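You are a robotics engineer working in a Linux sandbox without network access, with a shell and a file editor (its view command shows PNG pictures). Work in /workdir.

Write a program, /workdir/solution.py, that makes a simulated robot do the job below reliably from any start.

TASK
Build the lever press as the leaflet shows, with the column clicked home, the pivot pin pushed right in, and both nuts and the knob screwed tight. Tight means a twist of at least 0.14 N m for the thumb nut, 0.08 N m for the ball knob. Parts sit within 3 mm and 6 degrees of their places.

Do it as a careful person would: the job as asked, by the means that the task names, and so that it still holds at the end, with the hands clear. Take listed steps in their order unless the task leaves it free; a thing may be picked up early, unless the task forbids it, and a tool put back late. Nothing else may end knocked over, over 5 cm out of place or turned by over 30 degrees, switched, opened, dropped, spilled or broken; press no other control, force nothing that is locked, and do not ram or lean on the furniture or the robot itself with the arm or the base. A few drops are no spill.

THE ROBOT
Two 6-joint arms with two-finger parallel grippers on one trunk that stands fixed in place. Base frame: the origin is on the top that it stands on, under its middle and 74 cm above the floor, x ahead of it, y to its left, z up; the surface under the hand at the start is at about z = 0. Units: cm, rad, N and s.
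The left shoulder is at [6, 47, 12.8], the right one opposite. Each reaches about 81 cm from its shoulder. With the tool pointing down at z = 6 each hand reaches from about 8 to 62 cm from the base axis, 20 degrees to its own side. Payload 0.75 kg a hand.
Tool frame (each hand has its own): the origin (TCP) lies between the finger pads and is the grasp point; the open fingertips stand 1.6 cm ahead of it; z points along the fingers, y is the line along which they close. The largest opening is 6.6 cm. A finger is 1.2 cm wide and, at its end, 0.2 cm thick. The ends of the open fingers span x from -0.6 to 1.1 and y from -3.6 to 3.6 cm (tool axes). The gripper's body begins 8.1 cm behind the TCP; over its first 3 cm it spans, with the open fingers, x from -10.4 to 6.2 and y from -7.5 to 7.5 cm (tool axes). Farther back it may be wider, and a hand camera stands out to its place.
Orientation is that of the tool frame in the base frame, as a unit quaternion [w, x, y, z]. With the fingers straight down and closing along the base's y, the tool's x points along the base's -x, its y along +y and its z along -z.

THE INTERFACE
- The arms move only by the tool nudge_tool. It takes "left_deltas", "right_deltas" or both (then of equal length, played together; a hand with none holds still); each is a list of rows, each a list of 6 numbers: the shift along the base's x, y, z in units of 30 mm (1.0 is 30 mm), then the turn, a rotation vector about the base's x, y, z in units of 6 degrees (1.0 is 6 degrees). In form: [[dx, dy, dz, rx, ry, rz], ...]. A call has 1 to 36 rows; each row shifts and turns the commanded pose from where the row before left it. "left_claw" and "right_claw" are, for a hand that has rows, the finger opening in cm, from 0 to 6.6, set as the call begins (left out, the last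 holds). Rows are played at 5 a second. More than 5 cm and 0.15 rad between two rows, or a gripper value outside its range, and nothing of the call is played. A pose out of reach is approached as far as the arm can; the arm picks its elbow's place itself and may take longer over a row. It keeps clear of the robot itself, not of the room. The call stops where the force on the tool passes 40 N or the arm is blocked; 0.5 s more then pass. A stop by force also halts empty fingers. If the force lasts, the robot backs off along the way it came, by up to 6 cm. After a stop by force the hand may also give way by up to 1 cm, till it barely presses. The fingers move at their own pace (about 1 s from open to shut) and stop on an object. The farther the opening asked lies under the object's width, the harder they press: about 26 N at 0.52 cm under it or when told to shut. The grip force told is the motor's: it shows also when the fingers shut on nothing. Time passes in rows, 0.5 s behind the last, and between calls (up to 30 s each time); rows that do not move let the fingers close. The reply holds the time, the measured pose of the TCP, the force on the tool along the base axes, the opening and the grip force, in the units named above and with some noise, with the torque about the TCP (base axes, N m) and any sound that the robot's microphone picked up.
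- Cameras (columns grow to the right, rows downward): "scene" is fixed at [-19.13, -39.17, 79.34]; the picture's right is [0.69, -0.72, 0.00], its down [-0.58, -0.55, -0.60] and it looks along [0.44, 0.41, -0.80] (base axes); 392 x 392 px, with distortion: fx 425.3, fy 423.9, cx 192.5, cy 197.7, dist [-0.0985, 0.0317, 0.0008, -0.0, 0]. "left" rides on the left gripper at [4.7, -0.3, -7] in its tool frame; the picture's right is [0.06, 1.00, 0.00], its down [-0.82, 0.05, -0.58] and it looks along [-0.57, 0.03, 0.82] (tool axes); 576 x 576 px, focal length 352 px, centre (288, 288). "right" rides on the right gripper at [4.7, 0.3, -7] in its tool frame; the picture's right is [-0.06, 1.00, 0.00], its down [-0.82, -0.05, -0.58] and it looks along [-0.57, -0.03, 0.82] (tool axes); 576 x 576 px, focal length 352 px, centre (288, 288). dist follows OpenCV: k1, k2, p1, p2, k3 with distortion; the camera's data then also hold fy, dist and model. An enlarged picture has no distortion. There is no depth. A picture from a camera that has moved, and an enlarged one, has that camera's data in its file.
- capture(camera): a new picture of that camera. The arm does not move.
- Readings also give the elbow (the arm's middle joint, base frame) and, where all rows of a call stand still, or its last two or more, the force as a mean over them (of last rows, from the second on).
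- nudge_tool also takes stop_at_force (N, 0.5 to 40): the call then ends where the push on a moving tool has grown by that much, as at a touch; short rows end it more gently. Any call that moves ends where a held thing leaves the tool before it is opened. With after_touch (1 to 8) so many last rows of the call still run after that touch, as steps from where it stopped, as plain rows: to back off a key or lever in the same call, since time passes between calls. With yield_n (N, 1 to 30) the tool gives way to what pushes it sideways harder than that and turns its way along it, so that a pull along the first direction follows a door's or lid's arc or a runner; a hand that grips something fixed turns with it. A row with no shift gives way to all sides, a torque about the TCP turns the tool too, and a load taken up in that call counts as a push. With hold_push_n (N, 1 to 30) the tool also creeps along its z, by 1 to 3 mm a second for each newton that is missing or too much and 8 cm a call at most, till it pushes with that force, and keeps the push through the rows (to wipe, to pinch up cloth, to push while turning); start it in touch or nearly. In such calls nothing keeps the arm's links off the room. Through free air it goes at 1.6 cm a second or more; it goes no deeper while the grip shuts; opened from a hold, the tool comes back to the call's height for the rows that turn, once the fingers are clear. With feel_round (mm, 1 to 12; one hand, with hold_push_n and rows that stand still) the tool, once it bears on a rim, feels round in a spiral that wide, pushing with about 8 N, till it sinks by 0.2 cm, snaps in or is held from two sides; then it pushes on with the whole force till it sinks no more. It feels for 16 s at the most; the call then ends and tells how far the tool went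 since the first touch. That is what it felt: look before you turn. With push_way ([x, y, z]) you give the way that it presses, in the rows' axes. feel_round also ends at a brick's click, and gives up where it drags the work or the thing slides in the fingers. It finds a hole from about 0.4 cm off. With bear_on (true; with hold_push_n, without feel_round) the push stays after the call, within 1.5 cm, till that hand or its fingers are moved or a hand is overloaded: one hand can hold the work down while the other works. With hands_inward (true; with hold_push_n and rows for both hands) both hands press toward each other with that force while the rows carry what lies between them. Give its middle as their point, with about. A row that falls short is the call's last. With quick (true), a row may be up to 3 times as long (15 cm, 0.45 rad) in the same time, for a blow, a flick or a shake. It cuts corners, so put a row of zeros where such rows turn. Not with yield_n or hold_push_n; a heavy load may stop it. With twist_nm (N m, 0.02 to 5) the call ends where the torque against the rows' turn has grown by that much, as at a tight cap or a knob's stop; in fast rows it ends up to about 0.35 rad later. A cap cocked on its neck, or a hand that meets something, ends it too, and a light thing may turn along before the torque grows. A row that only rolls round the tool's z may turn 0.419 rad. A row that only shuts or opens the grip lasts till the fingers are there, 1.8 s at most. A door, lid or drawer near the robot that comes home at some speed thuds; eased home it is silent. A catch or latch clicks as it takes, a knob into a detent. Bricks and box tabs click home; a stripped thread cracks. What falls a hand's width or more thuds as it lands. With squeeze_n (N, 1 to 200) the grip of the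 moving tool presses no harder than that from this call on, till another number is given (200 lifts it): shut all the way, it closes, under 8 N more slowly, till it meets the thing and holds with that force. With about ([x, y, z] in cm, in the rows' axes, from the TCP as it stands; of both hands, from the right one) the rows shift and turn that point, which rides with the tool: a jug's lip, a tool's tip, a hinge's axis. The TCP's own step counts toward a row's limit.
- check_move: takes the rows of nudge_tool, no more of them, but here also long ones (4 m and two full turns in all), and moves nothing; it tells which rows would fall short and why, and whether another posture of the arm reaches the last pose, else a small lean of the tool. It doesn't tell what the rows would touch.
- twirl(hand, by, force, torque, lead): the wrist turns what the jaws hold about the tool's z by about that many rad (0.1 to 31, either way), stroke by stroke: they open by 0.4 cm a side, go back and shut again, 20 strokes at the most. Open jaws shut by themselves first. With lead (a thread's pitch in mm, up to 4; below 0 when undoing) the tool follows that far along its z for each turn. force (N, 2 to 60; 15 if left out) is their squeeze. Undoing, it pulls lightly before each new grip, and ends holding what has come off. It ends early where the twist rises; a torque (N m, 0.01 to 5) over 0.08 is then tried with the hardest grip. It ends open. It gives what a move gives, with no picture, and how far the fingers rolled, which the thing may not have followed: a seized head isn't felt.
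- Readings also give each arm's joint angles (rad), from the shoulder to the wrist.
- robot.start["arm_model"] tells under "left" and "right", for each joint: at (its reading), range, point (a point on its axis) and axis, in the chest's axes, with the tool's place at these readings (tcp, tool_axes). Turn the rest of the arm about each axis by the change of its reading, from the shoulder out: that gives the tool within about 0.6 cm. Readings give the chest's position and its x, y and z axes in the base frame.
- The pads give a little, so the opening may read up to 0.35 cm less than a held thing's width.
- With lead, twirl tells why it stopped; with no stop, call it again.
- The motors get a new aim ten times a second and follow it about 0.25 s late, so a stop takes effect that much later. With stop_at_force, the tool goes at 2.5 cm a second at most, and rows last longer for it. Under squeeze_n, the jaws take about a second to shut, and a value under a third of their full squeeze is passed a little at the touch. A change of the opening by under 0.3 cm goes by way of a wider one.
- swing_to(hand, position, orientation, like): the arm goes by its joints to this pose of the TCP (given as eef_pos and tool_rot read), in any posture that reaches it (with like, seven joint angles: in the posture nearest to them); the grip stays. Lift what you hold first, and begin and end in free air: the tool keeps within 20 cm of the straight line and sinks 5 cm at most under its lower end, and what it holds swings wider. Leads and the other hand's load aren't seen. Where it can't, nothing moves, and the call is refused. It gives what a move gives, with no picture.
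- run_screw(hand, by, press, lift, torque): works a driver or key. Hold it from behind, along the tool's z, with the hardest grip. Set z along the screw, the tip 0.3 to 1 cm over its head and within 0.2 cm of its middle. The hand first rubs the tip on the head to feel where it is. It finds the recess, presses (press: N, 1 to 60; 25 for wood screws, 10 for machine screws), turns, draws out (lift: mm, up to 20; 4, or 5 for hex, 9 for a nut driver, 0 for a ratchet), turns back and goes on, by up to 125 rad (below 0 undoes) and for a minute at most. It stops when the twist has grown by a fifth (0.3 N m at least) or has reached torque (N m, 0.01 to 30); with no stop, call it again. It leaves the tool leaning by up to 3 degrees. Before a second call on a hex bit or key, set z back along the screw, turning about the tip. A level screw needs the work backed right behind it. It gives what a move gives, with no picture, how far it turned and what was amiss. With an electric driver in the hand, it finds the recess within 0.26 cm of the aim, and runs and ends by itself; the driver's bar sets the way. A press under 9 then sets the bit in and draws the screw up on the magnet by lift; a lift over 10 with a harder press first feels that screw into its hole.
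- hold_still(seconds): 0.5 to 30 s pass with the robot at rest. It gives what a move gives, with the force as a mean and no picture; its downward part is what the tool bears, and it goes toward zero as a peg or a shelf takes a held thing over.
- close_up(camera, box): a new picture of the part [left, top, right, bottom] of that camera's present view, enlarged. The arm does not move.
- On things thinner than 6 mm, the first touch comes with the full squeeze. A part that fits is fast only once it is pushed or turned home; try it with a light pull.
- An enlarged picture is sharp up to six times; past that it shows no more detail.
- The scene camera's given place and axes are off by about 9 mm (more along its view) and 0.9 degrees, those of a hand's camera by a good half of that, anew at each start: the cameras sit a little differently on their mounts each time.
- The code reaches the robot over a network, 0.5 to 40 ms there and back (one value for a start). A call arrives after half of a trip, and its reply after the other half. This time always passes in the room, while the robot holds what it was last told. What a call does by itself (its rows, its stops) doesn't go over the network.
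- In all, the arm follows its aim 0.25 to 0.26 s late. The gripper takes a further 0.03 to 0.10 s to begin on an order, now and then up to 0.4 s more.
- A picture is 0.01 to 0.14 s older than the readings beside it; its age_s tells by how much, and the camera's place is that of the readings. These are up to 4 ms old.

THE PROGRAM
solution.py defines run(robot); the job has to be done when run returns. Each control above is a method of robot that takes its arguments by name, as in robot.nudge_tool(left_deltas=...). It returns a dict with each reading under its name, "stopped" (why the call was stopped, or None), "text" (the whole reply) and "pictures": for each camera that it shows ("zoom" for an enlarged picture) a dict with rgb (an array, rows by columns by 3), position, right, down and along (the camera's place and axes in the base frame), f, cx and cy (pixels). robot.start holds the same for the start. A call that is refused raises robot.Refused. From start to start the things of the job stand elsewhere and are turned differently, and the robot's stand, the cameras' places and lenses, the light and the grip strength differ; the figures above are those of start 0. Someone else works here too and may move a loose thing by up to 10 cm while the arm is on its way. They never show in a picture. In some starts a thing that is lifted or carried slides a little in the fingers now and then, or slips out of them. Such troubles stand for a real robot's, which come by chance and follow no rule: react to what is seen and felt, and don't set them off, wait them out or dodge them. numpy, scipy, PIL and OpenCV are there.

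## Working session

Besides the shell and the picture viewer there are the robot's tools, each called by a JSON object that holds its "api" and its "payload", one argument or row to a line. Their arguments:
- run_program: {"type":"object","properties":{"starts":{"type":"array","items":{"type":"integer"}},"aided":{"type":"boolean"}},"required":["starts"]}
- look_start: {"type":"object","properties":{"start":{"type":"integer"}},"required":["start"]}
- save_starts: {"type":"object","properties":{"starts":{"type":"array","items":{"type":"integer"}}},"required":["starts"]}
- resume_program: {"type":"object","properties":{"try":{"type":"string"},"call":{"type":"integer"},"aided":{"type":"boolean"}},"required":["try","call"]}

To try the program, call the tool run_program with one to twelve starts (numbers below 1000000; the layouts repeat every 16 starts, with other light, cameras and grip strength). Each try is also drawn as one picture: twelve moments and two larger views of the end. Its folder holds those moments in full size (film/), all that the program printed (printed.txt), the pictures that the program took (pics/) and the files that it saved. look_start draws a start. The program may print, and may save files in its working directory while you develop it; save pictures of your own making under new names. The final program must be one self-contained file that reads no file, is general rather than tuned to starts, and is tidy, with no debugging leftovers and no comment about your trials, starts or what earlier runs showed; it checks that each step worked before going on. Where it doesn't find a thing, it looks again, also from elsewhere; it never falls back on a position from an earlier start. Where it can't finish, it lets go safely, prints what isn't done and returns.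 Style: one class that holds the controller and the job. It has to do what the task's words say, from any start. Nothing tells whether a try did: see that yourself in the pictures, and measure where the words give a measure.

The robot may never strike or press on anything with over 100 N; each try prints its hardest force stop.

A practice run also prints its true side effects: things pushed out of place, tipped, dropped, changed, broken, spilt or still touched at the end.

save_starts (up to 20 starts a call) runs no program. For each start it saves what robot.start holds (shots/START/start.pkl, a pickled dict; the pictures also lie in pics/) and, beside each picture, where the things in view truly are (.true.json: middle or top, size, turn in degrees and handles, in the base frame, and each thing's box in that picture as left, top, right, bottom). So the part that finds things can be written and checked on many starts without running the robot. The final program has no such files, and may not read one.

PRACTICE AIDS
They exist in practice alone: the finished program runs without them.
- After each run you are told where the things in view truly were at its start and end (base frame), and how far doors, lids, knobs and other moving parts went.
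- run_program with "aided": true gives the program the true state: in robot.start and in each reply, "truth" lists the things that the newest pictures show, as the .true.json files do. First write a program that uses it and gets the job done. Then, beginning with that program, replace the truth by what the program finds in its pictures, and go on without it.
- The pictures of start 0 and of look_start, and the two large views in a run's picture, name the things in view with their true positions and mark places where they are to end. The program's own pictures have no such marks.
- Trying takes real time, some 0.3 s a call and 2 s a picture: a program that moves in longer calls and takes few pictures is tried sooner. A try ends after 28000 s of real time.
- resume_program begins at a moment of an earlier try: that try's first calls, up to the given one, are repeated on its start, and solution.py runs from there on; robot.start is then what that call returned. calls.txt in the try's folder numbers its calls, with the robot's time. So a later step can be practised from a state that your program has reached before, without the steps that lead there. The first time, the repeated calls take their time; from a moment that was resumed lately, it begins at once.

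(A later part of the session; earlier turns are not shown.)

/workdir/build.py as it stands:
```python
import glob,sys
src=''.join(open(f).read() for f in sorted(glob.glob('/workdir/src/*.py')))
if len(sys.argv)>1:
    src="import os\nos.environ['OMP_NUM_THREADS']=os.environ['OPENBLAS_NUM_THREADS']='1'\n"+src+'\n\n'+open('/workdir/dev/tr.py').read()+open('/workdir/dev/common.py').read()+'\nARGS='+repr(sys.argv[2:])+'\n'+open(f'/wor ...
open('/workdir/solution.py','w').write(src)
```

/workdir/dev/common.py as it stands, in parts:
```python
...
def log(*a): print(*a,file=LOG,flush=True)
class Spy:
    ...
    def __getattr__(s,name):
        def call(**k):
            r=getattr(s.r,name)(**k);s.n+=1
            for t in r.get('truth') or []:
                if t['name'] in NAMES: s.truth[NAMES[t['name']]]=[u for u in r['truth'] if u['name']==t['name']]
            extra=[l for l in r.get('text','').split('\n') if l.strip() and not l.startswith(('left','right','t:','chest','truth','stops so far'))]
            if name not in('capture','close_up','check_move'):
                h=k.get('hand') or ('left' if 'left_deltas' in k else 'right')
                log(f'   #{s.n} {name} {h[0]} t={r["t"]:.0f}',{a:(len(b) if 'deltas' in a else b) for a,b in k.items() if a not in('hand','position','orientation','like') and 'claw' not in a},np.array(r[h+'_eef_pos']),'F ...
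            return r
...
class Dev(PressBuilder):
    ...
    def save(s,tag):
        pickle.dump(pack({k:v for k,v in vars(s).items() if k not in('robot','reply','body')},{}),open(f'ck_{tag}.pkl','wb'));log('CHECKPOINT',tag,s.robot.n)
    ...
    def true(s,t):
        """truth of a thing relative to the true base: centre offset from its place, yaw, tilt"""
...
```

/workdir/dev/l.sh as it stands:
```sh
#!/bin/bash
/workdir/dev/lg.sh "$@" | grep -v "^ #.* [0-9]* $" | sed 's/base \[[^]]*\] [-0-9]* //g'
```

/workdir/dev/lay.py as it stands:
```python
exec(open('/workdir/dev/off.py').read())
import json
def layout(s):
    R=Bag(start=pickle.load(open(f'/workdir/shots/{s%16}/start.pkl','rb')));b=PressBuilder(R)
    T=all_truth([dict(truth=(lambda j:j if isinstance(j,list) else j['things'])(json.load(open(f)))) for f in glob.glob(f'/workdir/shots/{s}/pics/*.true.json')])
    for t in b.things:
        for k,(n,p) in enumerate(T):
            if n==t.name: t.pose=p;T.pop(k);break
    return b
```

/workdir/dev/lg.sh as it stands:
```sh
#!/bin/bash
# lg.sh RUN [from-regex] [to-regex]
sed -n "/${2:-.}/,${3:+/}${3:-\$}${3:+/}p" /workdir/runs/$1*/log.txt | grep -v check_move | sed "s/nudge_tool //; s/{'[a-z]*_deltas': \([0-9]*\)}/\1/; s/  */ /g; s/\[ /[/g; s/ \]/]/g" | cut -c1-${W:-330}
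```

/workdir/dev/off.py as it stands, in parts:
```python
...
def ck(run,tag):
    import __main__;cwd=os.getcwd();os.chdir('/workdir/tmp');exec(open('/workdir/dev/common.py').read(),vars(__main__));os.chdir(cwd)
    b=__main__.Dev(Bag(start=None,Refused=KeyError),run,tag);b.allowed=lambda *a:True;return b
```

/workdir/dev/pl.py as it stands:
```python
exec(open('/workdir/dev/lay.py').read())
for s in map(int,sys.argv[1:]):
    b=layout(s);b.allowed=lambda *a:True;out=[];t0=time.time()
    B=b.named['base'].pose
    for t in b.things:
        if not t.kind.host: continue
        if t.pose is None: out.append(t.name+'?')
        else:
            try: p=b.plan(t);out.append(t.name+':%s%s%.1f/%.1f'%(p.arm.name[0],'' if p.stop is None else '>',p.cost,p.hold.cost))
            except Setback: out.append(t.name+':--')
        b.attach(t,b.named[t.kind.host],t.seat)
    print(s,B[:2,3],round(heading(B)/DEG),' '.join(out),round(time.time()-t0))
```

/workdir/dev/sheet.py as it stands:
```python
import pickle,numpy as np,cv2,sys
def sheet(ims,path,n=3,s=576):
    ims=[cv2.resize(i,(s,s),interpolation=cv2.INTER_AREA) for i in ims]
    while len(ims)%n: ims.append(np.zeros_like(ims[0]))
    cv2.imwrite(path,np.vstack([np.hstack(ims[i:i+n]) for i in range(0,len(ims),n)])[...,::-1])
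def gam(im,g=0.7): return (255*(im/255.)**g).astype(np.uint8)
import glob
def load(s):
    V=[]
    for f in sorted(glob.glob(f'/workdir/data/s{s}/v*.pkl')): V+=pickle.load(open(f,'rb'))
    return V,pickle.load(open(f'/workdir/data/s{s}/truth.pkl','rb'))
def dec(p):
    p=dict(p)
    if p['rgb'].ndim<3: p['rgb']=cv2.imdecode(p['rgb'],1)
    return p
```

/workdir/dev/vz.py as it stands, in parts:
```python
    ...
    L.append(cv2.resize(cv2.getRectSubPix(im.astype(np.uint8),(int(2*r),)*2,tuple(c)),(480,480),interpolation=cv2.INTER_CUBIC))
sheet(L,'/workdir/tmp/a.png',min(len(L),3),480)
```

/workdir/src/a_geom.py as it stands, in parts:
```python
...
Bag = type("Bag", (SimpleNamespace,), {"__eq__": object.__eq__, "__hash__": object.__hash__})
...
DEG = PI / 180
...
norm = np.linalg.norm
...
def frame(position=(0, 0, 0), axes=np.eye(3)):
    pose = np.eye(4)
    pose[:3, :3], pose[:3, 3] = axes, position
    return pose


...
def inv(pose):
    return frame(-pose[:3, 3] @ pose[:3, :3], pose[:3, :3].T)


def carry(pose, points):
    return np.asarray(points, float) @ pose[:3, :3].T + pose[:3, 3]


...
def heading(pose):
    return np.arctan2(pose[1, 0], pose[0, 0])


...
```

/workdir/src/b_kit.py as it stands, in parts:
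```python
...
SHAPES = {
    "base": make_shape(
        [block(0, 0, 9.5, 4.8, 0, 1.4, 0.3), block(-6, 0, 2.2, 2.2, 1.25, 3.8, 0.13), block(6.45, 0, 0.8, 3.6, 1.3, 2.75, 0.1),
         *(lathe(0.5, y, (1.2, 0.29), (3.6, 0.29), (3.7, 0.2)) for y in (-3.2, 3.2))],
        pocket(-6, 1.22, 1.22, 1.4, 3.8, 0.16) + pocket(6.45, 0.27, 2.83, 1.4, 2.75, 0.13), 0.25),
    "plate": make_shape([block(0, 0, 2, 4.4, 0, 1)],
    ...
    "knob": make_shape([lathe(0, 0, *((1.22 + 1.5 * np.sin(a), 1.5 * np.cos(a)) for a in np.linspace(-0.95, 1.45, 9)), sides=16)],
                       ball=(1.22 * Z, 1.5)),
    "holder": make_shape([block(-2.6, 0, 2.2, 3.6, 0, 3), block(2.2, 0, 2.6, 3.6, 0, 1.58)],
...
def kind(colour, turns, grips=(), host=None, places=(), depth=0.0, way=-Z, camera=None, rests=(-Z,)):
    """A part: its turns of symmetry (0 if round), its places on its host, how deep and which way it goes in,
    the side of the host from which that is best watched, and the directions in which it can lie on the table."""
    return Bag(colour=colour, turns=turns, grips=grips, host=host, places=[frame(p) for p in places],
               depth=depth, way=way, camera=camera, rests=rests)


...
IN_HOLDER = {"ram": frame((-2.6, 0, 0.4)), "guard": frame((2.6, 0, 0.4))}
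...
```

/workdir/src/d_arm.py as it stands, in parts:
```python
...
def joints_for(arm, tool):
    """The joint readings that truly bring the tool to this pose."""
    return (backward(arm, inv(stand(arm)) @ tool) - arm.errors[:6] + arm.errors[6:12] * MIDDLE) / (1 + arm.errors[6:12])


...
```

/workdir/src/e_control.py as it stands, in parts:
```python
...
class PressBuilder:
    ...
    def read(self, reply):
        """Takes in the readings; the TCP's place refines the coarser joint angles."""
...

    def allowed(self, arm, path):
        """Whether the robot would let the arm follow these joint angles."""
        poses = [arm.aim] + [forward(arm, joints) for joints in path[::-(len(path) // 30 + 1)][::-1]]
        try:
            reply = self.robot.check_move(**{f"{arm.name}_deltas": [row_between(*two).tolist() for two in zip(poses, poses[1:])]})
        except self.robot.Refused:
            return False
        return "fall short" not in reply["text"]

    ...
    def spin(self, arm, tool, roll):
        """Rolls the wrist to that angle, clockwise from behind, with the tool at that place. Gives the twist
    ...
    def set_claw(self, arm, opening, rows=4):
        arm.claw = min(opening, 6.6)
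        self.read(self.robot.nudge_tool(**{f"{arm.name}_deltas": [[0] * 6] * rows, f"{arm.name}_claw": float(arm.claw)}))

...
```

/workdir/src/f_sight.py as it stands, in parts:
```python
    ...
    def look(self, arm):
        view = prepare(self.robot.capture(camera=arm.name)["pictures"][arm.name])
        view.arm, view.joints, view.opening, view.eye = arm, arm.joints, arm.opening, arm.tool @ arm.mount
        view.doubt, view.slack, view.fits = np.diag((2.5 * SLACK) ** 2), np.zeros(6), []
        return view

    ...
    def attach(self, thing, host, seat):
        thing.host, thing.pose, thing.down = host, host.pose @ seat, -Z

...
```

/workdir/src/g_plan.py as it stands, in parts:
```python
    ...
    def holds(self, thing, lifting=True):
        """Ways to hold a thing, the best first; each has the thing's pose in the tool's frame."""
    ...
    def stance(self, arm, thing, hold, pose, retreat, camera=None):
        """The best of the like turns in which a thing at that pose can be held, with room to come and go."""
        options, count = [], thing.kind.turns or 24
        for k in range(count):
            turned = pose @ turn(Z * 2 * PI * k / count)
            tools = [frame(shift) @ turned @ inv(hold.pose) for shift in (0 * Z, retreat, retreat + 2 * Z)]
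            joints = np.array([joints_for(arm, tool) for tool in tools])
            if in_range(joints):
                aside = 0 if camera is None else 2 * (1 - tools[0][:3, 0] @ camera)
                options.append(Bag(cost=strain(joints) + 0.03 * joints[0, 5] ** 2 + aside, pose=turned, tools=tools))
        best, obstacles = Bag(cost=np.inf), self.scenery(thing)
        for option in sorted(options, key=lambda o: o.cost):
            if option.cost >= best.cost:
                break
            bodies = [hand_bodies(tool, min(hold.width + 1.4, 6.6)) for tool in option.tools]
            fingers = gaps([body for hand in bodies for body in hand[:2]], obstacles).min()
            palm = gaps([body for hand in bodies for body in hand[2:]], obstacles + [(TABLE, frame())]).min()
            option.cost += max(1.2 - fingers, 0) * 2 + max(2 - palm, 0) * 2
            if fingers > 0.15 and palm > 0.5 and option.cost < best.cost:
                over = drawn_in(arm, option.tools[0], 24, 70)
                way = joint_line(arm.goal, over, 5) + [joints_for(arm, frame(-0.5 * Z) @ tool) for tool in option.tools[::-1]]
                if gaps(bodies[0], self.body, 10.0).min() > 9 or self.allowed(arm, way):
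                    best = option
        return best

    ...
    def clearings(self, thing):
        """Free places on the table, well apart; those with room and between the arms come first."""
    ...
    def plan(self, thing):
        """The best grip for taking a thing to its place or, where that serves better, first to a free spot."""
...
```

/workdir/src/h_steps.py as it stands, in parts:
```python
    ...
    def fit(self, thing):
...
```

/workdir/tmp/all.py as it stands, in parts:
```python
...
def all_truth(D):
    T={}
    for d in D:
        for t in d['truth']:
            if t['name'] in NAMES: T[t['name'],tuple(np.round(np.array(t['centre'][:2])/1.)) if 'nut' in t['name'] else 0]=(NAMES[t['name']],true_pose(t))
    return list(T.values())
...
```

{"api": "resume_program", "payload": {
  "try": "042_start7",
  "call": 573,
  "aided": true
}}

```text
start 7: the program crashed; ended at 969 s after 109 calls; force stops 1, the hardest at 40 N; side effects: none; picture: runs/043_start7/film.png
truly, at the start (base frame, cm): press base middle [24.2, -1.9, 1.9], turned 52.0 degrees; die plate middle [39.5, 14.0, 0.5], turned -87.0 degrees; brass nest middle [40.4, 41.8, 1.2], turned 10.0 degrees; press head middle [15.2, 19.1, 4.4], turned -93.0 degrees; guide bush middle [51.7, -27.4, 1.9], turned 160.0 degrees; return spring middle [37.4, -4.2, 1.1], turned 124.0 degrees; steel ram middle [42.6, -15.5, 5.2], turned -74.0 degrees; finger guard middle [44.1, -20.5, 3.4], turned -74.0 degrees; red lever middle [31.9, -22.7, 1.6], turned -88.0 degrees; pivot pin middle [21.4, -28.6, 0.9], turned -114.0 degrees; thumb nut middle [24.5, 26.5, 0.7], turned 48.0 degrees; thumb nut middle [13.2, 31.8, 0.7], turned -160.0 degrees; square column middle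 [43.3, 27.5, 5.6], turned -95.0 degrees; ball knob middle [41.7, -44.3, 1.4], turned 52.0 degrees; wooden holder middle [43.3, -18.0, 1.5], turned -74.0 degrees; leaflet middle [60.2, 1.5, 13.3], turned -88.0 degrees
truly, at the end (base frame, cm): press base middle [24.1, -1.8, 1.9], turned 53.0 degrees; die plate middle [24.4, -1.3, 1.9], turned -127.0 degrees; brass nest middle [24.5, -1.4, 2.6], turned -127.0 degrees; press head middle [22.5, -3.9, 14.8], turned 53.0 degrees; guide bush middle [24.4, -1.3, 12.1], turned 140.0 degrees; return spring middle [24.4, -1.3, 14.6], turned -45.0 degrees; steel ram middle [24.4, -1.3, 11.9], turned -157.0 degrees; finger guard middle [28.0, 3.3, 4.4], turned -128.0 degrees; red lever middle [24.8, -0.9, 18.3], turned 53.0 degrees; pivot pin middle [22.9, -4.8, 18.0], turned 53.0 degrees; thumb nut middle [21.9, 0.5, 3.1], turned 157.0 degrees; thumb nut middle [27.0, -3.3, 3.1], turned 180.0 degrees; square column middle [20.5, -6.6, 7.0], turned 53.0 degrees; wooden holder middle [43.3, -17.9, 1.5], turned -74.0 degrees; leaflet middle [60.2, 1.5, 13.3], turned -88.0 degrees
Traceback (most recent call last):
  File "solution.py", line 1500, in run
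    for k in ARGS[1:]: b.fit(b.things[int(k)])
                       ~~~~~^^^^^^^^^^^^^^^^^^
  File "solution.py", line 1386, in fit
    plan = self.plan(thing)
  File "solution.py", line 1247, in plan
    raise Setback(f"there is no grip that takes the {thing.name} to its place")
<run_path>.Setback: there is no grip that takes the knob to its place
```

```bash
cd /workdir; dev/l.sh 043 | cut -c1-170; tail -3 runs/043*/printed.txt
```

```text
 ===== pin right 1.9 0.1 False
 fit#594 pin 0.58 len 20 [0.02 0.29 -0.14] [0.16 -0.03 0.21]
 fit#597 pin 0.65 len 20 [-0.02 -0.11 0.11] [0.26 -0.08 -0.14]
 fit#603 pin 0.71 len 19 [0.01 -0.01 0.06] [0.02 -0.09 -0.21]
 took [-0.01 0.08 -0.02] 1.87
 fit#606 pin held 0.69 len 16 [0.01 -0.08 0.13] [0.16 -0.16 -0.12]
CHECKPOINT took_pin 606
 fit#610 pin held 0.60 len 16 [-0.01 0.1 -0.06] [-1.37 0.23 -0.06]
 fit#610 head 0.78 len 34 [-0.02 -0.02 0.1] [0.09 1.24 -0.36]
 fit#613 pin held 0.77 len 16 [-0. -0.11 0.09] [1.24 0.16 0.1]
 fit#613 head 0.74 len 29 [-0.02 -0.03 0.01] [-0. 0.22 0.16]
 settled [2.79 -2.1 -0.02] TRUE [0.15 -3.38 -0.1] yaw 0 tilt 89 z [17.0, 18.8] 0
 entered [2.32 -1.66 0.06] TRUE [0.23 -2.82 -0.] yaw 0 tilt 89 z [17.0, 18.9] 0
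 entered [1.46 -1.17 0.12] TRUE [0.17 -1.74 -0.] yaw 1 tilt 90 z [17.1, 18.9] 0
 fit#620 pin held 0.79 len 13 [-0. -0. 0.01] [0.13 -0.06 -0.07]
 entered [1.47 -1.17 0.14] TRUE [0.17 -1.74 -0.] yaw 1 tilt 90 z [17.1, 18.9] 0
 left [0.26 -0.24 0.09] TRUE [0.16 -0.24 -0.] yaw 0 tilt 89 z [17.0, 18.9] 0
 left [0.08 -0.1 0.11] TRUE [0.18 -0.1 -0.] yaw 0 tilt 89 z [17.0, 18.9] 0
 fit#626 head 0.68 len 21 [0.03 -0.09 0.09] [-0.21 0.16 0.14]
 fit#626 pin 0.81 len 13 [-0.03 -0.12 0.03] [2.9 -1.51 -0.27]
 placed 0.12 TRUE [0.18 -0.1 -0.] yaw 0 tilt 91 z [17.0, 18.9] 0
CHECKPOINT pin 626
  File "solution.py", line 1247, in plan
    raise Setback(f"there is no grip that takes the {thing.name} to its place")
<run_path>.Setback: there is no grip that takes the knob to its place
```

```bash
cd /workdir && cat > tmp/t.py <<'E'
exec(open('/workdir/dev/off.py').read())
b=ck('043','pin');t=b.named['knob'];P=b.named['lever'].pose@t.seat
print(P[:3,3],t.pose[:3,3])
h=b.holds(t)[0]
for a in b.arms:
    print(a.errors)
    for dz in (0,1.5,3.5):
        print(a.name,joints_for(a,frame(dz*Z)@P@inv(h.pose)),joints_for(a,frame(dz*Z)@t.pose@inv(h.pose)))
import pickle
print(pickle.load(open('/workdir/shots/0/start.pkl','rb'))['arm_model']['left']['range'])
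E
python3 tmp/t.py; cat > tmp/t.py <<'E'
exec(open('/workdir/dev/lay.py').read())
for s in range(16):
    b=layout(s);B=b.named['base'].pose
    print(s,B[:2,3],round(heading(B)/DEG),'reach L/R: socket',[round(norm((carry(B,[-6,0,0])-a.shoulder)[:2])) for a in b.arms],'ram',[round(norm((carry(B,[.5,0,0])-a.shoulder)[:2])) for a in b.arms],'knob',[round(norm((carry(B,[6.65,0,0])-a.shoulder)[:2])) for a in b.arms])
E
python3 tmp/t.py
```

```text
[28.53  3.57 18.8 ] [ 42.21 -44.52   0.  ]
[ 0.    0.   -0.   -0.02  0.01  0.04  0.    0.    0.    0.    0.   -0.    0.29  0.09  0.03  0.   -0.  ]
left [1.09 0.48 0.95 0.02 1.71 0.41] [ 1.19  1.27  0.2   0.02  1.66 -0.42]
left [1.09 0.49 0.87 0.02 1.77 0.41] [ 1.19  1.26  0.2   0.02  1.67 -0.42]
left [1.09 0.52 0.76 0.02 1.86 0.41] [ 1.19  1.24  0.2   0.02  1.69 -0.42]
[ 0.01  0.   -0.01 -0.04 -0.03  0.02  0.    0.    0.   -0.    0.   -0.   -0.3  -0.09  0.27 -0.    0.01]
right [1.14 0.9  0.21 0.03 2.07 1.78] [0.06 0.23 2.   0.04 0.94 1.62]
right [1.14 0.88 0.21 0.03 2.09 1.78] [0.06 0.2  1.98 0.04 0.99 1.62]
right [1.14 0.85 0.21 0.03 2.12 1.78] [0.06 0.16 1.96 0.04 1.05 1.62]
[[-3.05433, 3.05433], [-1.81514, 1.22173], [0.0, 0.0], [0.03491, 3.10669], [-3.05433, 3.05433], [-1.8326, 2.19911], [-3.05433, 3.05433]]
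0 [24.8  2.8] 65 reach L/R: socket [52, 47] ram [48, 54] knob [44, 60]
1 [33.9 -7.1] 176 reach L/R: socket [64, 52] ram [61, 48] knob [58, 46]
2 [ 38.7 -14.4] 178 reach L/R: socket [73, 50] ram [69, 46] knob [66, 42]
3 [26.6  3. ] 35 reach L/R: socket [50, 49] ram [48, 54] knob [48, 60]
4 [19.5  4.4] 36 reach L/R: socket [47, 49] ram [45, 54] knob [43, 58]
5 [30.  0.] 142 reach L/R: socket [58, 52] ram [52, 53] knob [47, 54]
6 [20.5 -0.4] -158 reach L/R: socket [49, 53] ram [50, 48] knob [51, 45]
7 [24.2 -1.9] 52 reach L/R: socket [56, 43] ram [52, 49] knob [49, 55]
8 [24.8 -3.5] -140 reach L/R: socket [52, 53] ram [54, 47] knob [56, 42]
9 [20.3 -5.6] 30 reach L/R: socket [56, 39] ram [54, 44] knob [53, 49]
10 [16.  10.4] -112 reach L/R: socket [33, 64] ram [38, 58] knob [43, 52]
11 [ 22.9 -13.6] 76 reach L/R: socket [68, 32] ram [62, 38] knob [57, 44]
12 [30.7  0.9] -57 reach L/R: socket [46, 57] ram [53, 54] knob [59, 51]
13 [25.4  3.1] 92 reach L/R: socket [54, 48] ram [48, 54] knob [42, 60]
14 [15.7 -0.8] -110 reach L/R: socket [44, 53] ram [49, 47] knob [55, 41]
15 [37.1 -3.3] -96 reach L/R: socket [55, 59] ram [60, 53] knob [65, 48]
```

```bash
cd /workdir && cat > tmp/t.py <<'E'
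exec(open('/workdir/dev/off.py').read())
b=ck('043','pin');t=b.named['knob']
p=b.plan(t);print(p.cost,p.stop[:2,3]);print(np.array(b.clearings(t)[:14])[:,:2].T)
E
python3 tmp/t.py; tail -60 runs/043*/calls.txt | awk '{print $4}' | uniq -c
```

```text
3.303494939781389 [11.  6.]
[[ 11.  11.  17.   8.  41.   8.  14.  35.  20.   8.  14.  41.  41.  32.]
 [  0.   6.   6.  -9.   0.  12.  12.  -6.  12. -15. -15.  -6.   6. -12.]]
      3 nudge_tool
      1 capture
     56 check_move
```

```bash
cd /workdir && python3 - <<'E'
p='dev/common.py';s=open(p).read()
s=s.replace('''            if name not in('capture',''','''            if name=='check_move' and 'fall short' in r['text']: log('   CHECK',list(k)[0],r['text'][:400].replace('\\n',' | '))
            if name not in('capture',''')
open(p,'w').write(s)
E
python3 build.py t1 043:pin 13
```

```text
(no output)
```

{"api": "resume_program", "payload": {
  "try": "043_start7",
  "call": 626,
  "aided": true
}}

```text
start 7: the program crashed; ended at 969 s after 56 calls; force stops 0; side effects: none; picture: runs/044_start7/film.png
truly, at the start (base frame, cm): press base middle [24.2, -1.9, 1.9], turned 52.0 degrees; die plate middle [39.5, 14.0, 0.5], turned -87.0 degrees; brass nest middle [40.4, 41.8, 1.2], turned 10.0 degrees; press head middle [15.2, 19.1, 4.4], turned -93.0 degrees; guide bush middle [51.7, -27.4, 1.9], turned 160.0 degrees; return spring middle [37.4, -4.2, 1.1], turned 124.0 degrees; steel ram middle [42.6, -15.5, 5.2], turned -74.0 degrees; finger guard middle [44.1, -20.5, 3.4], turned -74.0 degrees; red lever middle [31.9, -22.7, 1.6], turned -88.0 degrees; pivot pin middle [21.4, -28.6, 0.9], turned -114.0 degrees; thumb nut middle [24.5, 26.5, 0.7], turned 48.0 degrees; thumb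 nut middle [13.2, 31.8, 0.7], turned -160.0 degrees; square column middle [43.3, 27.5, 5.6], turned -95.0 degrees; ball knob middle [41.7, -44.3, 1.4], turned 52.0 degrees; wooden holder middle [43.3, -18.0, 1.5], turned -74.0 degrees; leaflet middle [60.2, 1.5, 13.3], turned -88.0 degrees
truly, at the end (base frame, cm): press base middle [24.1, -1.8, 1.9], turned 53.0 degrees; die plate middle [24.4, -1.3, 1.9], turned -127.0 degrees; brass nest middle [24.5, -1.4, 2.6], turned -127.0 degrees; press head middle [22.5, -3.9, 14.8], turned 53.0 degrees; guide bush middle [24.4, -1.3, 12.1], turned 140.0 degrees; return spring middle [24.4, -1.3, 14.6], turned -45.0 degrees; steel ram middle [24.4, -1.3, 11.9], turned -157.0 degrees; finger guard middle [28.0, 3.3, 4.4], turned -128.0 degrees; red lever middle [24.8, -0.9, 18.3], turned 53.0 degrees; pivot pin middle [22.9, -4.8, 18.0], turned 53.0 degrees; thumb nut middle [21.9, 0.5, 3.1], turned 157.0 degrees; thumb nut middle [27.0, -3.3, 3.1], turned 180.0 degrees; square column middle [20.5, -6.6, 7.0], turned 53.0 degrees; wooden holder middle [43.3, -17.9, 1.5], turned -74.0 degrees; leaflet middle [60.2, 1.5, 13.3], turned -88.0 degrees
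Traceback (most recent call last):
  File "solution.py", line 1501, in run
    for k in ARGS[1:]: b.fit(b.things[int(k)])
                       ~~~~~^^^^^^^^^^^^^^^^^^
  File "solution.py", line 1386, in fit
    plan = self.plan(thing)
  File "solution.py", line 1247, in plan
    raise Setback(f"there is no grip that takes the {thing.name} to its place")
<run_path>.Setback: there is no grip that takes the knob to its place
```

```bash
cd /workdir; W=500 dev/l.sh 044 | head -12; dev/l.sh 044 | wc -l
```

```text
 CHECK left_deltas left hand would fall short: row 3, 4, 5, 6, 7 (row 3: the arm would meet the other arm; short by 4.8 cm and 0.209 rad; another posture of the arm reaches the last pose)
 CHECK left_deltas left hand would fall short: row 3, 4, 5, 6, 7 (row 3: the arm would meet the other arm; short by 0.4 cm and 0.0 rad; another posture of the arm reaches the last pose)
 CHECK left_deltas left hand would fall short: row 4, 5, 6, 7, 8 (row 4: the arm would meet the other arm; short by 2.3 cm and 0.07 rad; another posture of the arm reaches the last pose)
 CHECK left_deltas left hand would fall short: row 4, 5, 6, 7, 8 (row 4: the arm would meet the other arm; short by 2.3 cm and 0.175 rad; another posture of the arm reaches the last pose)
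 CHECK left_deltas left hand would fall short: row 4, 5 (row 4: the arm would meet the other arm; short by 9.1 cm and 0.175 rad; another posture of the arm reaches the last pose)
 CHECK left_deltas left hand would fall short: row 4, 5 (row 4: the arm would meet the other arm; short by 9.0 cm and 0.227 rad; another posture of the arm reaches the last pose)
 CHECK left_deltas left hand would fall short: row 4, 5 (row 4: the arm would meet the other arm; short by 7.9 cm and 0.105 rad; another posture of the arm reaches the last pose)
 CHECK left_deltas left hand would fall short: row 5, 6, 7 (row 5: the arm would meet the other arm; short by 11.6 cm and 0.0 rad; another posture of the arm reaches the last pose)
 CHECK left_deltas left hand would fall short: row 4, 5, 6, 7 (row 4: the arm would meet the other arm; short by 6.3 cm and 0.035 rad; another posture of the arm reaches the last pose)
 CHECK left_deltas left hand would fall short: row 5, 6, 7 (row 5: the arm would meet the other arm; short by 11.6 cm and 0.0 rad; another posture of the arm reaches the last pose)
 CHECK left_deltas left hand would fall short: row 4, 5, 6, 7 (row 4: the arm would meet the other arm; short by 3.7 cm and 0.0 rad; another posture of the arm reaches the last pose)
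 CHECK left_deltas left hand would fall short: row 4, 5, 6, 7 (row 4: the arm would meet the other arm; short by 0.4 cm and 0.0 rad; another posture of the arm reaches the last pose)
52
```

```bash
cd /workdir && python3 - <<'E'
p='src/e_control.py';s=open(p).read()
s=s.replace('''    def allowed(self, arm, path):
        """Whether the robot would let the arm follow these joint angles."""''','''    def allowed(self, arm, path, alone=False):
        """Whether the robot would let the arm follow these joint angles, now or once the other arm has left it alone."""''')
s=s.replace('''return "fall short" not in reply["text"]''','''return "fall short" not in reply["text"] or alone and "other arm" in reply["text"]''')
open(p,'w').write(s)
p='src/g_plan.py';s=open(p).read()
s=s.replace("self.allowed(arm, way):","self.allowed(arm, way, alone=True):")
open(p,'w').write(s)
E
sed -i 's/lambda \*a:True/lambda *a,**k:True/' dev/off.py dev/pl.py
sed -i "s/and 'fall short' in r\['text'\]: log('   CHECK',list(k)\[0\],r\['text'\]\[:400\]/and 'fall short' in r['text'] and 'other arm' not in r['text']: log('   CHECK',r['text'][:140]/" dev/common.py
cat > dev/t4.py <<'E'
def run(robot):
    b=Dev(robot,'043','pin');t=b.named['knob']
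    def screw(arm,thing,home):
        b.save('knob_in')
        width,tool=arm.opening,frame(0.3*Z)@home;turned=0;firm=0
        while firm<2 and turned<80:
            if arm.side*arm.goal[5]>2.79:
                tool=home;b.set_claw(arm,width+1.0,2);b.spin(arm,tool,-2.8)
                arm.bias[:5]+=0.4*np.clip(arm.goal-arm.joints,-0.01,0.01)[:5]
                b.look(arm);log('open',b.true(thing),b.true(b.named['pin']))
                b.set_claw(arm,0,2)
            roll=arm.side*arm.goal[5];stride=min(2.8 if turned<14 else 0.4,2.8-roll)
            twist=b.spin(arm,tool,roll+stride);turned+=stride;firm=(firm+1)*(twist>.14)
            log('@',round(turned,2),round(twist,2),(arm.tool-home)[:3,3],arm.opening,b.true(thing).split(' z ')[0])
    b.screw=screw
    b.fit(t)
E
python3 build.py t4
```

```text
(no output)
```

{"api": "resume_program", "payload": {
  "try": "043_start7",
  "call": 626,
  "aided": true
}}

```text
start 7: the program crashed; ended at 1022 s after 53 calls; force stops 0; side effects: pr knob is still touched; picture: runs/045_start7/film.png
truly, at the start (base frame, cm): press base middle [24.2, -1.9, 1.9], turned 52.0 degrees; die plate middle [39.5, 14.0, 0.5], turned -87.0 degrees; brass nest middle [40.4, 41.8, 1.2], turned 10.0 degrees; press head middle [15.2, 19.1, 4.4], turned -93.0 degrees; guide bush middle [51.7, -27.4, 1.9], turned 160.0 degrees; return spring middle [37.4, -4.2, 1.1], turned 124.0 degrees; steel ram middle [42.6, -15.5, 5.2], turned -74.0 degrees; finger guard middle [44.1, -20.5, 3.4], turned -74.0 degrees; red lever middle [31.9, -22.7, 1.6], turned -88.0 degrees; pivot pin middle [21.4, -28.6, 0.9], turned -114.0 degrees; thumb nut middle [24.5, 26.5, 0.7], turned 48.0 degrees; thumb nut middle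 [13.2, 31.8, 0.7], turned -160.0 degrees; square column middle [43.3, 27.5, 5.6], turned -95.0 degrees; ball knob middle [41.7, -44.3, 1.4], turned 52.0 degrees; wooden holder middle [43.3, -18.0, 1.5], turned -74.0 degrees; leaflet middle [60.2, 1.5, 13.3], turned -88.0 degrees
truly, at the end (base frame, cm): press base middle [24.1, -1.8, 1.9], turned 53.0 degrees; die plate middle [24.4, -1.3, 1.9], turned -127.0 degrees; brass nest middle [24.5, -1.4, 2.6], turned -127.0 degrees; press head middle [22.5, -3.9, 14.8], turned 53.0 degrees; guide bush middle [24.4, -1.3, 12.1], turned 140.0 degrees; return spring middle [24.4, -1.3, 14.6], turned -45.0 degrees; steel ram middle [24.4, -1.3, 11.9], turned -157.0 degrees; finger guard middle [28.0, 3.3, 4.4], turned -128.0 degrees; red lever middle [24.8, -0.9, 18.3], turned 53.0 degrees; pivot pin middle [22.9, -4.8, 18.0], turned 53.0 degrees; square column middle [20.5, -6.6, 7.0], turned 53.0 degrees; ball knob middle [10.7, 5.8, 6.0], turned 113.0 degrees; wooden holder middle [43.3, -17.9, 1.5], turned -74.0 degrees
truly, parts that move: brown box left lid wing turns from 90 (shut) to 0 (open) degrees: 0 at the start, 0 to 0 on the way, 0 at the end
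Traceback (most recent call last):
  File "solution.py", line 1513, in run
    b.fit(t)
    ~~~~~^^^
  File "solution.py", line 1393, in fit
    self.save("took_" + thing.name)
    ~~~~~~~~~^^^^^^^^^^^^^^^^^^^^^^
  File "solution.py", line 1480, in save
    pickle.dump(pack({k:v for k,v in vars(s).items() if k not in('robot','reply','body')},{}),open(f'ck_{tag}.pkl','wb'));log('CHECKPOINT',tag,s.robot.n)
    ~~~~~~~~~~~^^^^^^^^^^^^^^^^^^^^^^^^^^^^^^^^^^^^^^^^^^^^^^^^^^^^^^^^^^^^^^^^^^^^^^^^^^^^^^^^^^^^^^^^^^^^^^^^^^^^^^^^^^
AttributeError: Can't get local object 'run.<locals>.screw'
```

```bash
cd /workdir; dev/l.sh 045 | cut -c1-150 > tmp/o.txt; grep -v "^@" tmp/o.txt; grep "^@" tmp/o.txt | awk 'NR<7 || NR%5==0'; grep "^@" tmp/o.txt | tail -5
```

```text
 ===== knob right 3.3 0.0 [11. 6.]
 fit#640 knob 0.88 len 9 [0.14 0.02 -0.33] [0.03 0.06 0.01]
 fit#643 knob 0.88 len 9 [-0. -0.03 0.04] [0.01 -0. 0.]
 fit#645 knob 0.86 len 9 [-0. -0.02 0.07] [0.01 -0. 0.]
 took [0.05 0.02 -0.12] 2.74
 fit#648 knob held 0.85 len 8 [-0. 0.08 0.13] [-0.18 -0. -0.01]
 fit#652 knob held 0.87 len 8 [-0. -0.03 -0.01] [0.03 -0.01 -0.01]
 fit#658 knob 0.89 len 9 [-0.05 -0. -0.31] [0.15 0.03 -0.01]
 ===== knob left 0.6 0.0 False
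 fit#671 knob 0.84 len 9 [0.08 0.03 -0.43] [-0.2 -0.12 -0.02]
 fit#674 knob 0.85 len 9 [-0.04 0.04 0.07] [-0.02 -0.02 -0.]
 fit#676 knob 0.86 len 9 [0.01 -0.02 0.12] [0.01 0.01 0.]
 took [-0.08 0.02 -0.24] 2.8
 fit#679 knob held 0.86 len 8 [-0.01 0.08 0.16] [-0.32 -0.01 -0.02]
```

```bash
cd /workdir && sed -i 's/ball=(1.22 \* Z, 1.5)/ball=(1.22 * Z, 1.47)/' src/b_kit.py && sed -i "s/if k not in('robot','reply','body')}/if k not in('robot','reply','body') and not callable(v)}/" dev/common.py && python3 build.py t4
```

```text
(no output)
```

{"api": "resume_program", "payload": {
  "try": "043_start7",
  "call": 626,
  "aided": true
}}

```text
start 7: the program ran to its end; ended at 1181 s after 163 calls; force stops 0; side effects: none; picture: runs/046_start7/film.png
truly, at the start (base frame, cm): press base middle [24.2, -1.9, 1.9], turned 52.0 degrees; die plate middle [39.5, 14.0, 0.5], turned -87.0 degrees; brass nest middle [40.4, 41.8, 1.2], turned 10.0 degrees; press head middle [15.2, 19.1, 4.4], turned -93.0 degrees; guide bush middle [51.7, -27.4, 1.9], turned 160.0 degrees; return spring middle [37.4, -4.2, 1.1], turned 124.0 degrees; steel ram middle [42.6, -15.5, 5.2], turned -74.0 degrees; finger guard middle [44.1, -20.5, 3.4], turned -74.0 degrees; red lever middle [31.9, -22.7, 1.6], turned -88.0 degrees; pivot pin middle [21.4, -28.6, 0.9], turned -114.0 degrees; thumb nut middle [24.5, 26.5, 0.7], turned 48.0 degrees; thumb nut middle [13.2, 31.8, 0.7], turned -160.0 degrees; square column middle [43.3, 27.5, 5.6], turned -95.0 degrees; ball knob middle [41.7, -44.3, 1.4], turned 52.0 degrees; wooden holder middle [43.3, -18.0, 1.5], turned -74.0 degrees; leaflet middle [60.2, 1.5, 13.3], turned -88.0 degrees
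truly, at the end (base frame, cm): press base middle [24.1, -1.8, 1.9], turned 53.0 degrees; die plate middle [24.4, -1.3, 1.9], turned -127.0 degrees; brass nest middle [24.5, -1.4, 2.6], turned -127.0 degrees; press head middle [22.5, -3.9, 14.8], turned 53.0 degrees; guide bush middle [24.4, -1.3, 12.1], turned 140.0 degrees; return spring middle [24.4, -1.3, 14.6], turned -45.0 degrees; steel ram middle [24.4, -1.3, 11.9], turned -157.0 degrees; finger guard middle [28.0, 3.3, 4.4], turned -128.0 degrees; red lever middle [24.9, -0.9, 18.3], turned 51.0 degrees; pivot pin middle [22.9, -4.8, 17.9], turned 53.0 degrees; thumb nut middle [21.9, 0.5, 3.1], turned 157.0 degrees; thumb nut middle [27.0, -3.3, 3.1], turned -180.0 degrees; square column middle [20.5, -6.6, 7.0], turned 53.0 degrees; ball knob middle [28.5, 3.5, 19.9], turned 89.0 degrees; wooden holder middle [43.3, -17.9, 1.5], turned -74.0 degrees; leaflet middle [60.2, 1.5, 13.3], turned -88.0 degrees
truly, parts that move: brown box left lid wing turns from 90 (shut) to 0 (open) degrees: 0 at the start, 0 to 0 on the way, 0 at the end
```

```bash
cd /workdir; dev/l.sh 046 "knob left" | cut -c1-150 > tmp/o.txt; grep -v "^@" tmp/o.txt; grep "^@" tmp/o.txt | awk 'NR<7 || NR%5==0'; grep "^@" tmp/o.txt | tail -5
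```

```text
 ===== knob left 0.6 0.0 False
 fit#671 knob 0.87 len 9 [0.09 -0.09 -0.2] [-0.17 -0.09 -0.02]
 fit#674 knob 0.85 len 9 [-0.02 -0.01 0.04] [0. -0.01 -0.]
 fit#676 knob 0.87 len 9 [0. -0.01 0.05] [0.01 0. 0.]
 took [0.03 0.02 -0.02] 2.87
 fit#679 knob held 0.87 len 9 [-0.01 0.08 0.17] [-0.26 0. -0.02]
CHECKPOINT took_knob 679
 fit#684 knob held 0.83 len 9 [-0. -0.01 -0.] [0.01 -0.01 -0.]
 fit#684 lever 0.74 len 28 [0.17 0.23 0.13] [-0.37 0.62 -0.23]
 fit#687 knob held 0.79 len 9 [-0. -0. -0.] [-0. -0. -0.]
 fit#687 lever 0.83 len 16 [0.06 -0.02 0.05] [0.01 0.16 -0.11]
 settled [0. 0.01 1.59] TRUE [0.27 -0.04 1.45] yaw 38 tilt 1 z [20.2, 23.0] 0
 entered [-0.1 -0.01 0.64] TRUE [0.21 0.04 0.55] yaw 38 tilt 1 z [19.3, 22.1] 0
 entered [-0.1 -0.01 0.64] TRUE [0.21 0.04 0.55] yaw 38 tilt 1 z [19.3, 22.1] 0
 fit#695 knob held 0.80 len 9 [0. -0. 0.] [-0. 0. 0.01]
 entered [-0.1 -0.02 0.64] TRUE [0.21 0.04 0.55] yaw 38 tilt 1 z [19.3, 22.1] 0
CHECKPOINT knob_in 695
open TRUE [0.27 -0.04 0.45] yaw -55 tilt 2 z [19.2, 22.0] 0 TRUE [0.18 -0.1 -0.1] yaw 0 tilt 92 z [17.0, 18.9] 0
open TRUE [0.23 0.18 0.35] yaw -14 tilt 2 z [19.0, 21.9] 0 TRUE [0.18 -0.1 -0.1] yaw 0 tilt 92 z [17.0, 18.9] 0
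open TRUE [0.23 0.18 0.25] yaw 28 tilt 2 z [18.9, 21.8] 0 TRUE [0.18 -0.1 -0.1] yaw 0 tilt 92 z [17.0, 18.9] 0
open TRUE [0.21 0.04 0.15] yaw 66 tilt 2 z [18.8, 21.7] 0 TRUE [0.18 -0.1 -0.1] yaw 0 tilt 92 z [17.0, 18.9] 0
open TRUE [0.27 -0.04 -0.05] yaw 105 tilt 2 z [18.7, 21.6] 0 TRUE [0.18 -0.1 -0.1] yaw 0 tilt 92 z [17.0, 18.9] 0
open TRUE [0.27 -0.04 -0.05] yaw 144 tilt 2 z [18.6, 21.5] 0 TRUE [0.18 -0.1 -0.1] yaw 0 tilt 92 z [17.0, 18.9] 0
open TRUE [0.21 0.04 -0.15] yaw -178 tilt 1 z [18.6, 21.4] 0 TRUE [0.18 -0.1 -0.1] yaw 0 tilt 92 z [17.0, 18.9] 0
 fit#789 lever 0.78 len 17 [-0.24 -0.07 -0.06] [-0.76 0.1 -1.14]
 fit#789 knob 0.77 len 9 [0.18 -0.07 -0.11] [0.74 1.98 0.]
 placed 0.11 TRUE [0.23 -0.32 -0.25] yaw 36 tilt 2 z [18.4, 21.3] 0
CHECKPOINT knob 789
@ 1.63 0.05 [-0.05 -0.03 0.59] 2.87 TRUE [0.19 -0.1 0.45] yaw -55 tilt 1
@ 4.43 0.03 [-0.13 0.04 0.17] 2.75 TRUE [0.13 -0.02 0.55] yaw 145 tilt 2
@ 7.23 0.04 [-0.17 -0.02 0.18] 2.71 TRUE [0.15 0.12 0.55] yaw -14 tilt 1
@ 10.03 0.03 [-0.01 0.02 0.18] 2.73 TRUE [0.25 -0.18 0.35] yaw -173 tilt 3
@ 12.83 0.02 [-0.13 -0.03 0.21] 2.69 TRUE [0.15 0.12 0.35] yaw 28 tilt 1
@ 15.63 0.01 [-0.02 0.01 0.22] 2.82 TRUE [0.19 -0.1 0.15] yaw -134 tilt 1
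@ 17.23 0.05 [-0.03 0.01 0.31] 2.82 TRUE [0.13 -0.02 0.25] yaw 134 tilt 1
@ 19.23 0.06 [-0.02 -0.02 0.18] 2.83 TRUE [0.27 -0.04 0.05] yaw 20 tilt 2
@ 21.23 0.05 [-0. -0.06 0.22] 2.83 TRUE [0.19 -0.1 0.15] yaw -94 tilt 2
@ 23.23 0.04 [-0.04 -0.01 0.21] 2.83 TRUE [0.21 0.04 0.15] yaw 151 tilt 1
@ 25.23 0.05 [-0.07 -0.01 0.16] 2.75 TRUE [0.21 0.04 0.05] yaw 36 tilt 2
@ 27.23 0.05 [-0.11 -0. 0.17] 2.75 TRUE [0.21 0.04 0.05] yaw -78 tilt 1
@ 29.23 0.04 [-0.08 -0.03 0.14] 2.75 TRUE [0.13 -0.02 0.05] yaw 167 tilt 1
@ 31.23 0.04 [-0.02 -0.01 0.09] 2.81 TRUE [0.19 -0.1 -0.15] yaw 52 tilt 3
@ 33.23 0.02 [-0.09 -0.01 0.05] 2.8 TRUE [0.21 0.04 -0.15] yaw -63 tilt 2
@ 35.23 0.05 [-0.04 -0.04 0.1] 2.8 TRUE [0.19 -0.1 -0.05] yaw -178 tilt 2
@ 37.23 0.07 [-0.06 -0.04 0.02] 2.84 TRUE [0.13 -0.02 -0.15] yaw 66 tilt 3
@ 36.43 0.03 [-0.08 -0.01 0.02] 2.84 TRUE [0.21 0.04 -0.15] yaw 112 tilt 1
@ 36.83 0.03 [-0.07 -0.02 0.01] 2.84 TRUE [0.13 -0.02 -0.15] yaw 89 tilt 2
@ 37.23 0.07 [-0.06 -0.04 0.02] 2.84 TRUE [0.13 -0.02 -0.15] yaw 66 tilt 3
@ 37.63 0.17 [-0.06 -0.06 0.08] 2.84 TRUE [0.13 -0.02 -0.05] yaw 43 tilt 1
@ 38.03 0.33 [0.04 0.01 0.1] 2.81 TRUE [0.15 -0.38 -0.05] yaw 35 tilt 1
```

```bash
cd /workdir && cat > dev/lay.py <<'E'
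exec(open('/workdir/dev/off.py').read())
import json
def layout(s):
    R=Bag(start=pickle.load(open(f'/workdir/shots/{s%16}/start.pkl','rb')));b=PressBuilder(R)
    T=all_truth([dict(truth=(lambda j:j if isinstance(j,list) else j['things'])(json.load(open(f)))) for f in glob.glob(f'/workdir/shots/{s}/pics/*.true.json')])
    f=[f for f in glob.glob('/workdir/data/sv/*.pkl') if int(os.path.basename(f)[:-4])%16==s]
    if f: T=all_truth(pickle.load(open(f[0],'rb')))
    for t in b.things:
        for k,(n,p) in enumerate(T):
            if n==t.name: t.pose=p;T.pop(k);break
    for n in IN_HOLDER:
        if b.named['holder'].pose is not None: b.attach(b.named[n],b.named['holder'],IN_HOLDER[n])
    b.allowed=lambda *a,**k:True
    return b
E
ls data/sv; (python3 dev/pl.py 0 1 2 3 4 5 6 7 > tmp/o1.txt &  python3 dev/pl.py 8 9 10 11 12 13 14 15 > tmp/o2.txt; wait); cat tmp/o1.txt tmp/o2.txt | sed 's/\/0.0//g'
```

```text
0.pkl
1.pkl
10.pkl
2.pkl
3.pkl
4.pkl
6.pkl
8.pkl
0 [24.8  2.8] 65 plate:l6.2/0.8 nut:l2.0 nut:l2.6 nest:l1.8 guard:r>4.2 column:l0.5 head:l>3.3 bush:l6.6/3.1 spring:l4.3/0.8 ram:r>4.3 lever:r3.6/0.8 pin:r2.1/0.1 knob:r>3.1 7
1 [33.9 -7.1] 176 plate:l>4.4 nut:l>4.0 nut:l>3.9 nest:r3.1/0.8 guard:r2.7 column:l>2.6 head:l>3.2 bush:r4.8 spring:r3.3/1.7 ram:r2.5/0.8 lever:r1.7 pin:r2.5/0.1 knob:-- 5
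2 [ 38.7 -14.4] 178 plate:r2.1 nut:l>3.9 nut:l>3.9 nest:r2.3 guard:r2.1 column:l>3.7/0.8 head:l>2.6 bush:r4.8 spring:r1.5 ram:r1.6 lever:r1.7 pin:r2.0/0.1 knob:r0.5 4
3 [26.6  3. ] 35 plate:l2.1 nut:l1.9 nut:l2.2 nest:l1.8 guard:r>4.2 column:l0.3 head:l0.6 bush:r6.3/0.8 spring:r4.1/0.8 ram:r>5.2 lever:r4.1/1.7 pin:r2.4/0.7 knob:r>5.0 6
4 [19.5  4.4] 36 plate:l4.9/0.8 nut:l1.9 nut:-- nest:l6.1/0.8 guard:r4.5/1.7 column:l0.2 head:l>3.0 bush:l5.3 spring:r>3.8 ram:r>4.5 lever:r4.3/1.7 pin:r2.4/0.7 knob:r>2.7 6
5 [30.  0.] 142 plate:l2.2 nut:l2.0 nut:l2.3 nest:l2.3 guard:r2.5 column:l>2.5 head:l2.7/1.7 bush:r5.9 spring:r2.5 ram:r>5.3 lever:r>5.5 pin:r>8.9/0.1 knob:r>3.1 5
6 [20.5 -0.4] -158 plate:l3.2 nut:l1.9 nut:l4.9 nest:l1.9 guard:r2.2 column:l0.2 head:l0.6 bush:l4.9 spring:r1.4 ram:r2.4/0.8 lever:r1.8 pin:r2.3/0.1 knob:r0.4 6
7 [24.2 -1.9] 52 plate:l2.1 nut:l2.1 nut:l2.1 nest:l1.9 guard:r3.2 column:l1.9/0.8 head:l2.6/1.7 bush:r6.3 spring:r2.3 ram:r3.1/0.8 lever:r1.8 pin:r1.9/0.1 knob:r>3.4 6
8 [24.8 -3.5] -140 plate:l>11.7/4.7 nut:l2.1 nut:-- nest:l2.0 guard:r2.1 column:l0.4 head:l>3.5 bush:r4.8 spring:r1.6 ram:r2.0/0.8 lever:r3.0 pin:r2.3/0.1 knob:r0.3 6
9 [20.3 -5.6] 30 plate:l2.3 nut:l>7.5 nut:l4.8 nest:l2.8 guard:r2.2 column:l>2.2 head:l>2.7 bush:r5.5/1.7 spring:r1.7 ram:r1.4 lever:r1.5 pin:r1.9/0.1 knob:-- 6
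10 [16.  10.4] -112 plate:l2.1 nut:l2.0 nut:l3.6 nest:l1.8 guard:r2.3 column:l0.1 head:l0.1 bush:l5.0 spring:l2.8/0.8 ram:r>3.4 lever:r>3.5 pin:r>4.2/0.1 knob:r>2.6 6
11 [ 22.9 -13.6] 76 plate:l>4.2 nut:l>4.0 nut:l>3.9 nest:l>3.9 guard:r2.2 column:l>2.1 head:l>2.2 bush:l5.9/3.1 spring:r2.5/0.8 ram:r1.6 lever:r2.0 pin:r3.6/1.6 knob:r2.7 5
12 [30.7  0.9] -57 plate:l2.3 nut:l2.0 nut:l2.0 nest:l5.6/0.8 guard:r2.2 column:l0.1 head:l0.6 bush:r5.3/1.7 spring:r2.5/0.8 ram:r4.7/3.1 lever:r4.4/1.7 pin:r4.3/2.4 knob:-- 5
13 [25.4  3.1] 92 plate:l2.1 nut:l1.9 nut:l2.6 nest:l1.8 guard:r>4.2 column:l5.7/3.1 head:l1.7/0.8 bush:r6.3/0.8 spring:r4.1/0.8 ram:r>4.2 lever:r3.6/1.7 pin:r2.1/0.1 knob? 5
14 [15.7 -0.8] -110 plate:l2.2 nut:l1.9 nut:l2.2 nest:l1.9 guard:r2.2 column:l0.1 head:l>6.2/3.1 bush:r4.8 spring:r1.4 ram:r1.9/0.8 lever:r>4.2 pin:r>15.4/6.3 knob:r0.4 7
15 [37.1 -3.3] -96 plate:l>6.3 nut:l>4.0 nut:l>4.1 nest:r2.0 guard:r2.2 column:l1.3/0.8 head:l3.7/3.1 bush:r5.4/3.1 spring:r2.2/0.8 ram:r3.8/1.7 lever:r>5.9 pin:r5.7/3.2 knob:r0.7 4
```

```bash
cd /workdir && cat > tmp/t.py <<'E'
exec(open('/workdir/dev/lay.py').read())
import matplotlib;matplotlib.use('Agg')
E
python3 -c "import matplotlib" 2>&1; cat > dev/map.py <<'E'
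exec(open('/workdir/dev/lay.py').read())
def topview(b,s,extra=()):
    k=3.;im=np.full((230,380,3),255,np.uint8);px=lambda p:np.column_stack([190-p[:,1]*k,215-p[:,0]*k]).astype(np.int32)
    C=dict(green=(0,150,0),dark=(0,0,0),steel=(130,130,130),yellow=(220,170,0),blue=(0,0,255),red=(255,0,0),wood=(230,200,160))
    for sh,P,c in [(sh,P,(200,200,255)) for sh,P in b.body]+[(t.shape,t.pose,C[t.kind.colour]) for t in b.things[::-1] if t.pose is not None]:
        for so in sh.solids: cv2.fillConvexPoly(im,cv2.convexHull(px(carry(P,so))),c)
    for P in extra:
        for so in SHAPES['base'].solids: cv2.polylines(im,[cv2.convexHull(px(carry(P,so)))],True,(255,0,255))
    for a in b.arms: cv2.circle(im,tuple(px(a.shoulder[None])[0].tolist()),int(50*k),(180,180,180))
    cv2.putText(im,str(s),(3,18),0,.6,(255,0,0),2);cv2.rectangle(im,(0,0),(379,229),0);return im
if __name__=='__main__' and sys.argv[0].endswith('map.py'):
    L=[topview(layout(s),s) for s in range(16)]
    cv2.imwrite('/workdir/tmp/a.png',np.vstack([np.hstack(L[i:i+4]) for i in range(0,16,4)])[...,::-1])
E
python3 dev/map.py
```

```text
Traceback (most recent call last):
  File "<string>", line 1, in <module>
    import matplotlib
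ModuleNotFoundError: No module named 'matplotlib'
```

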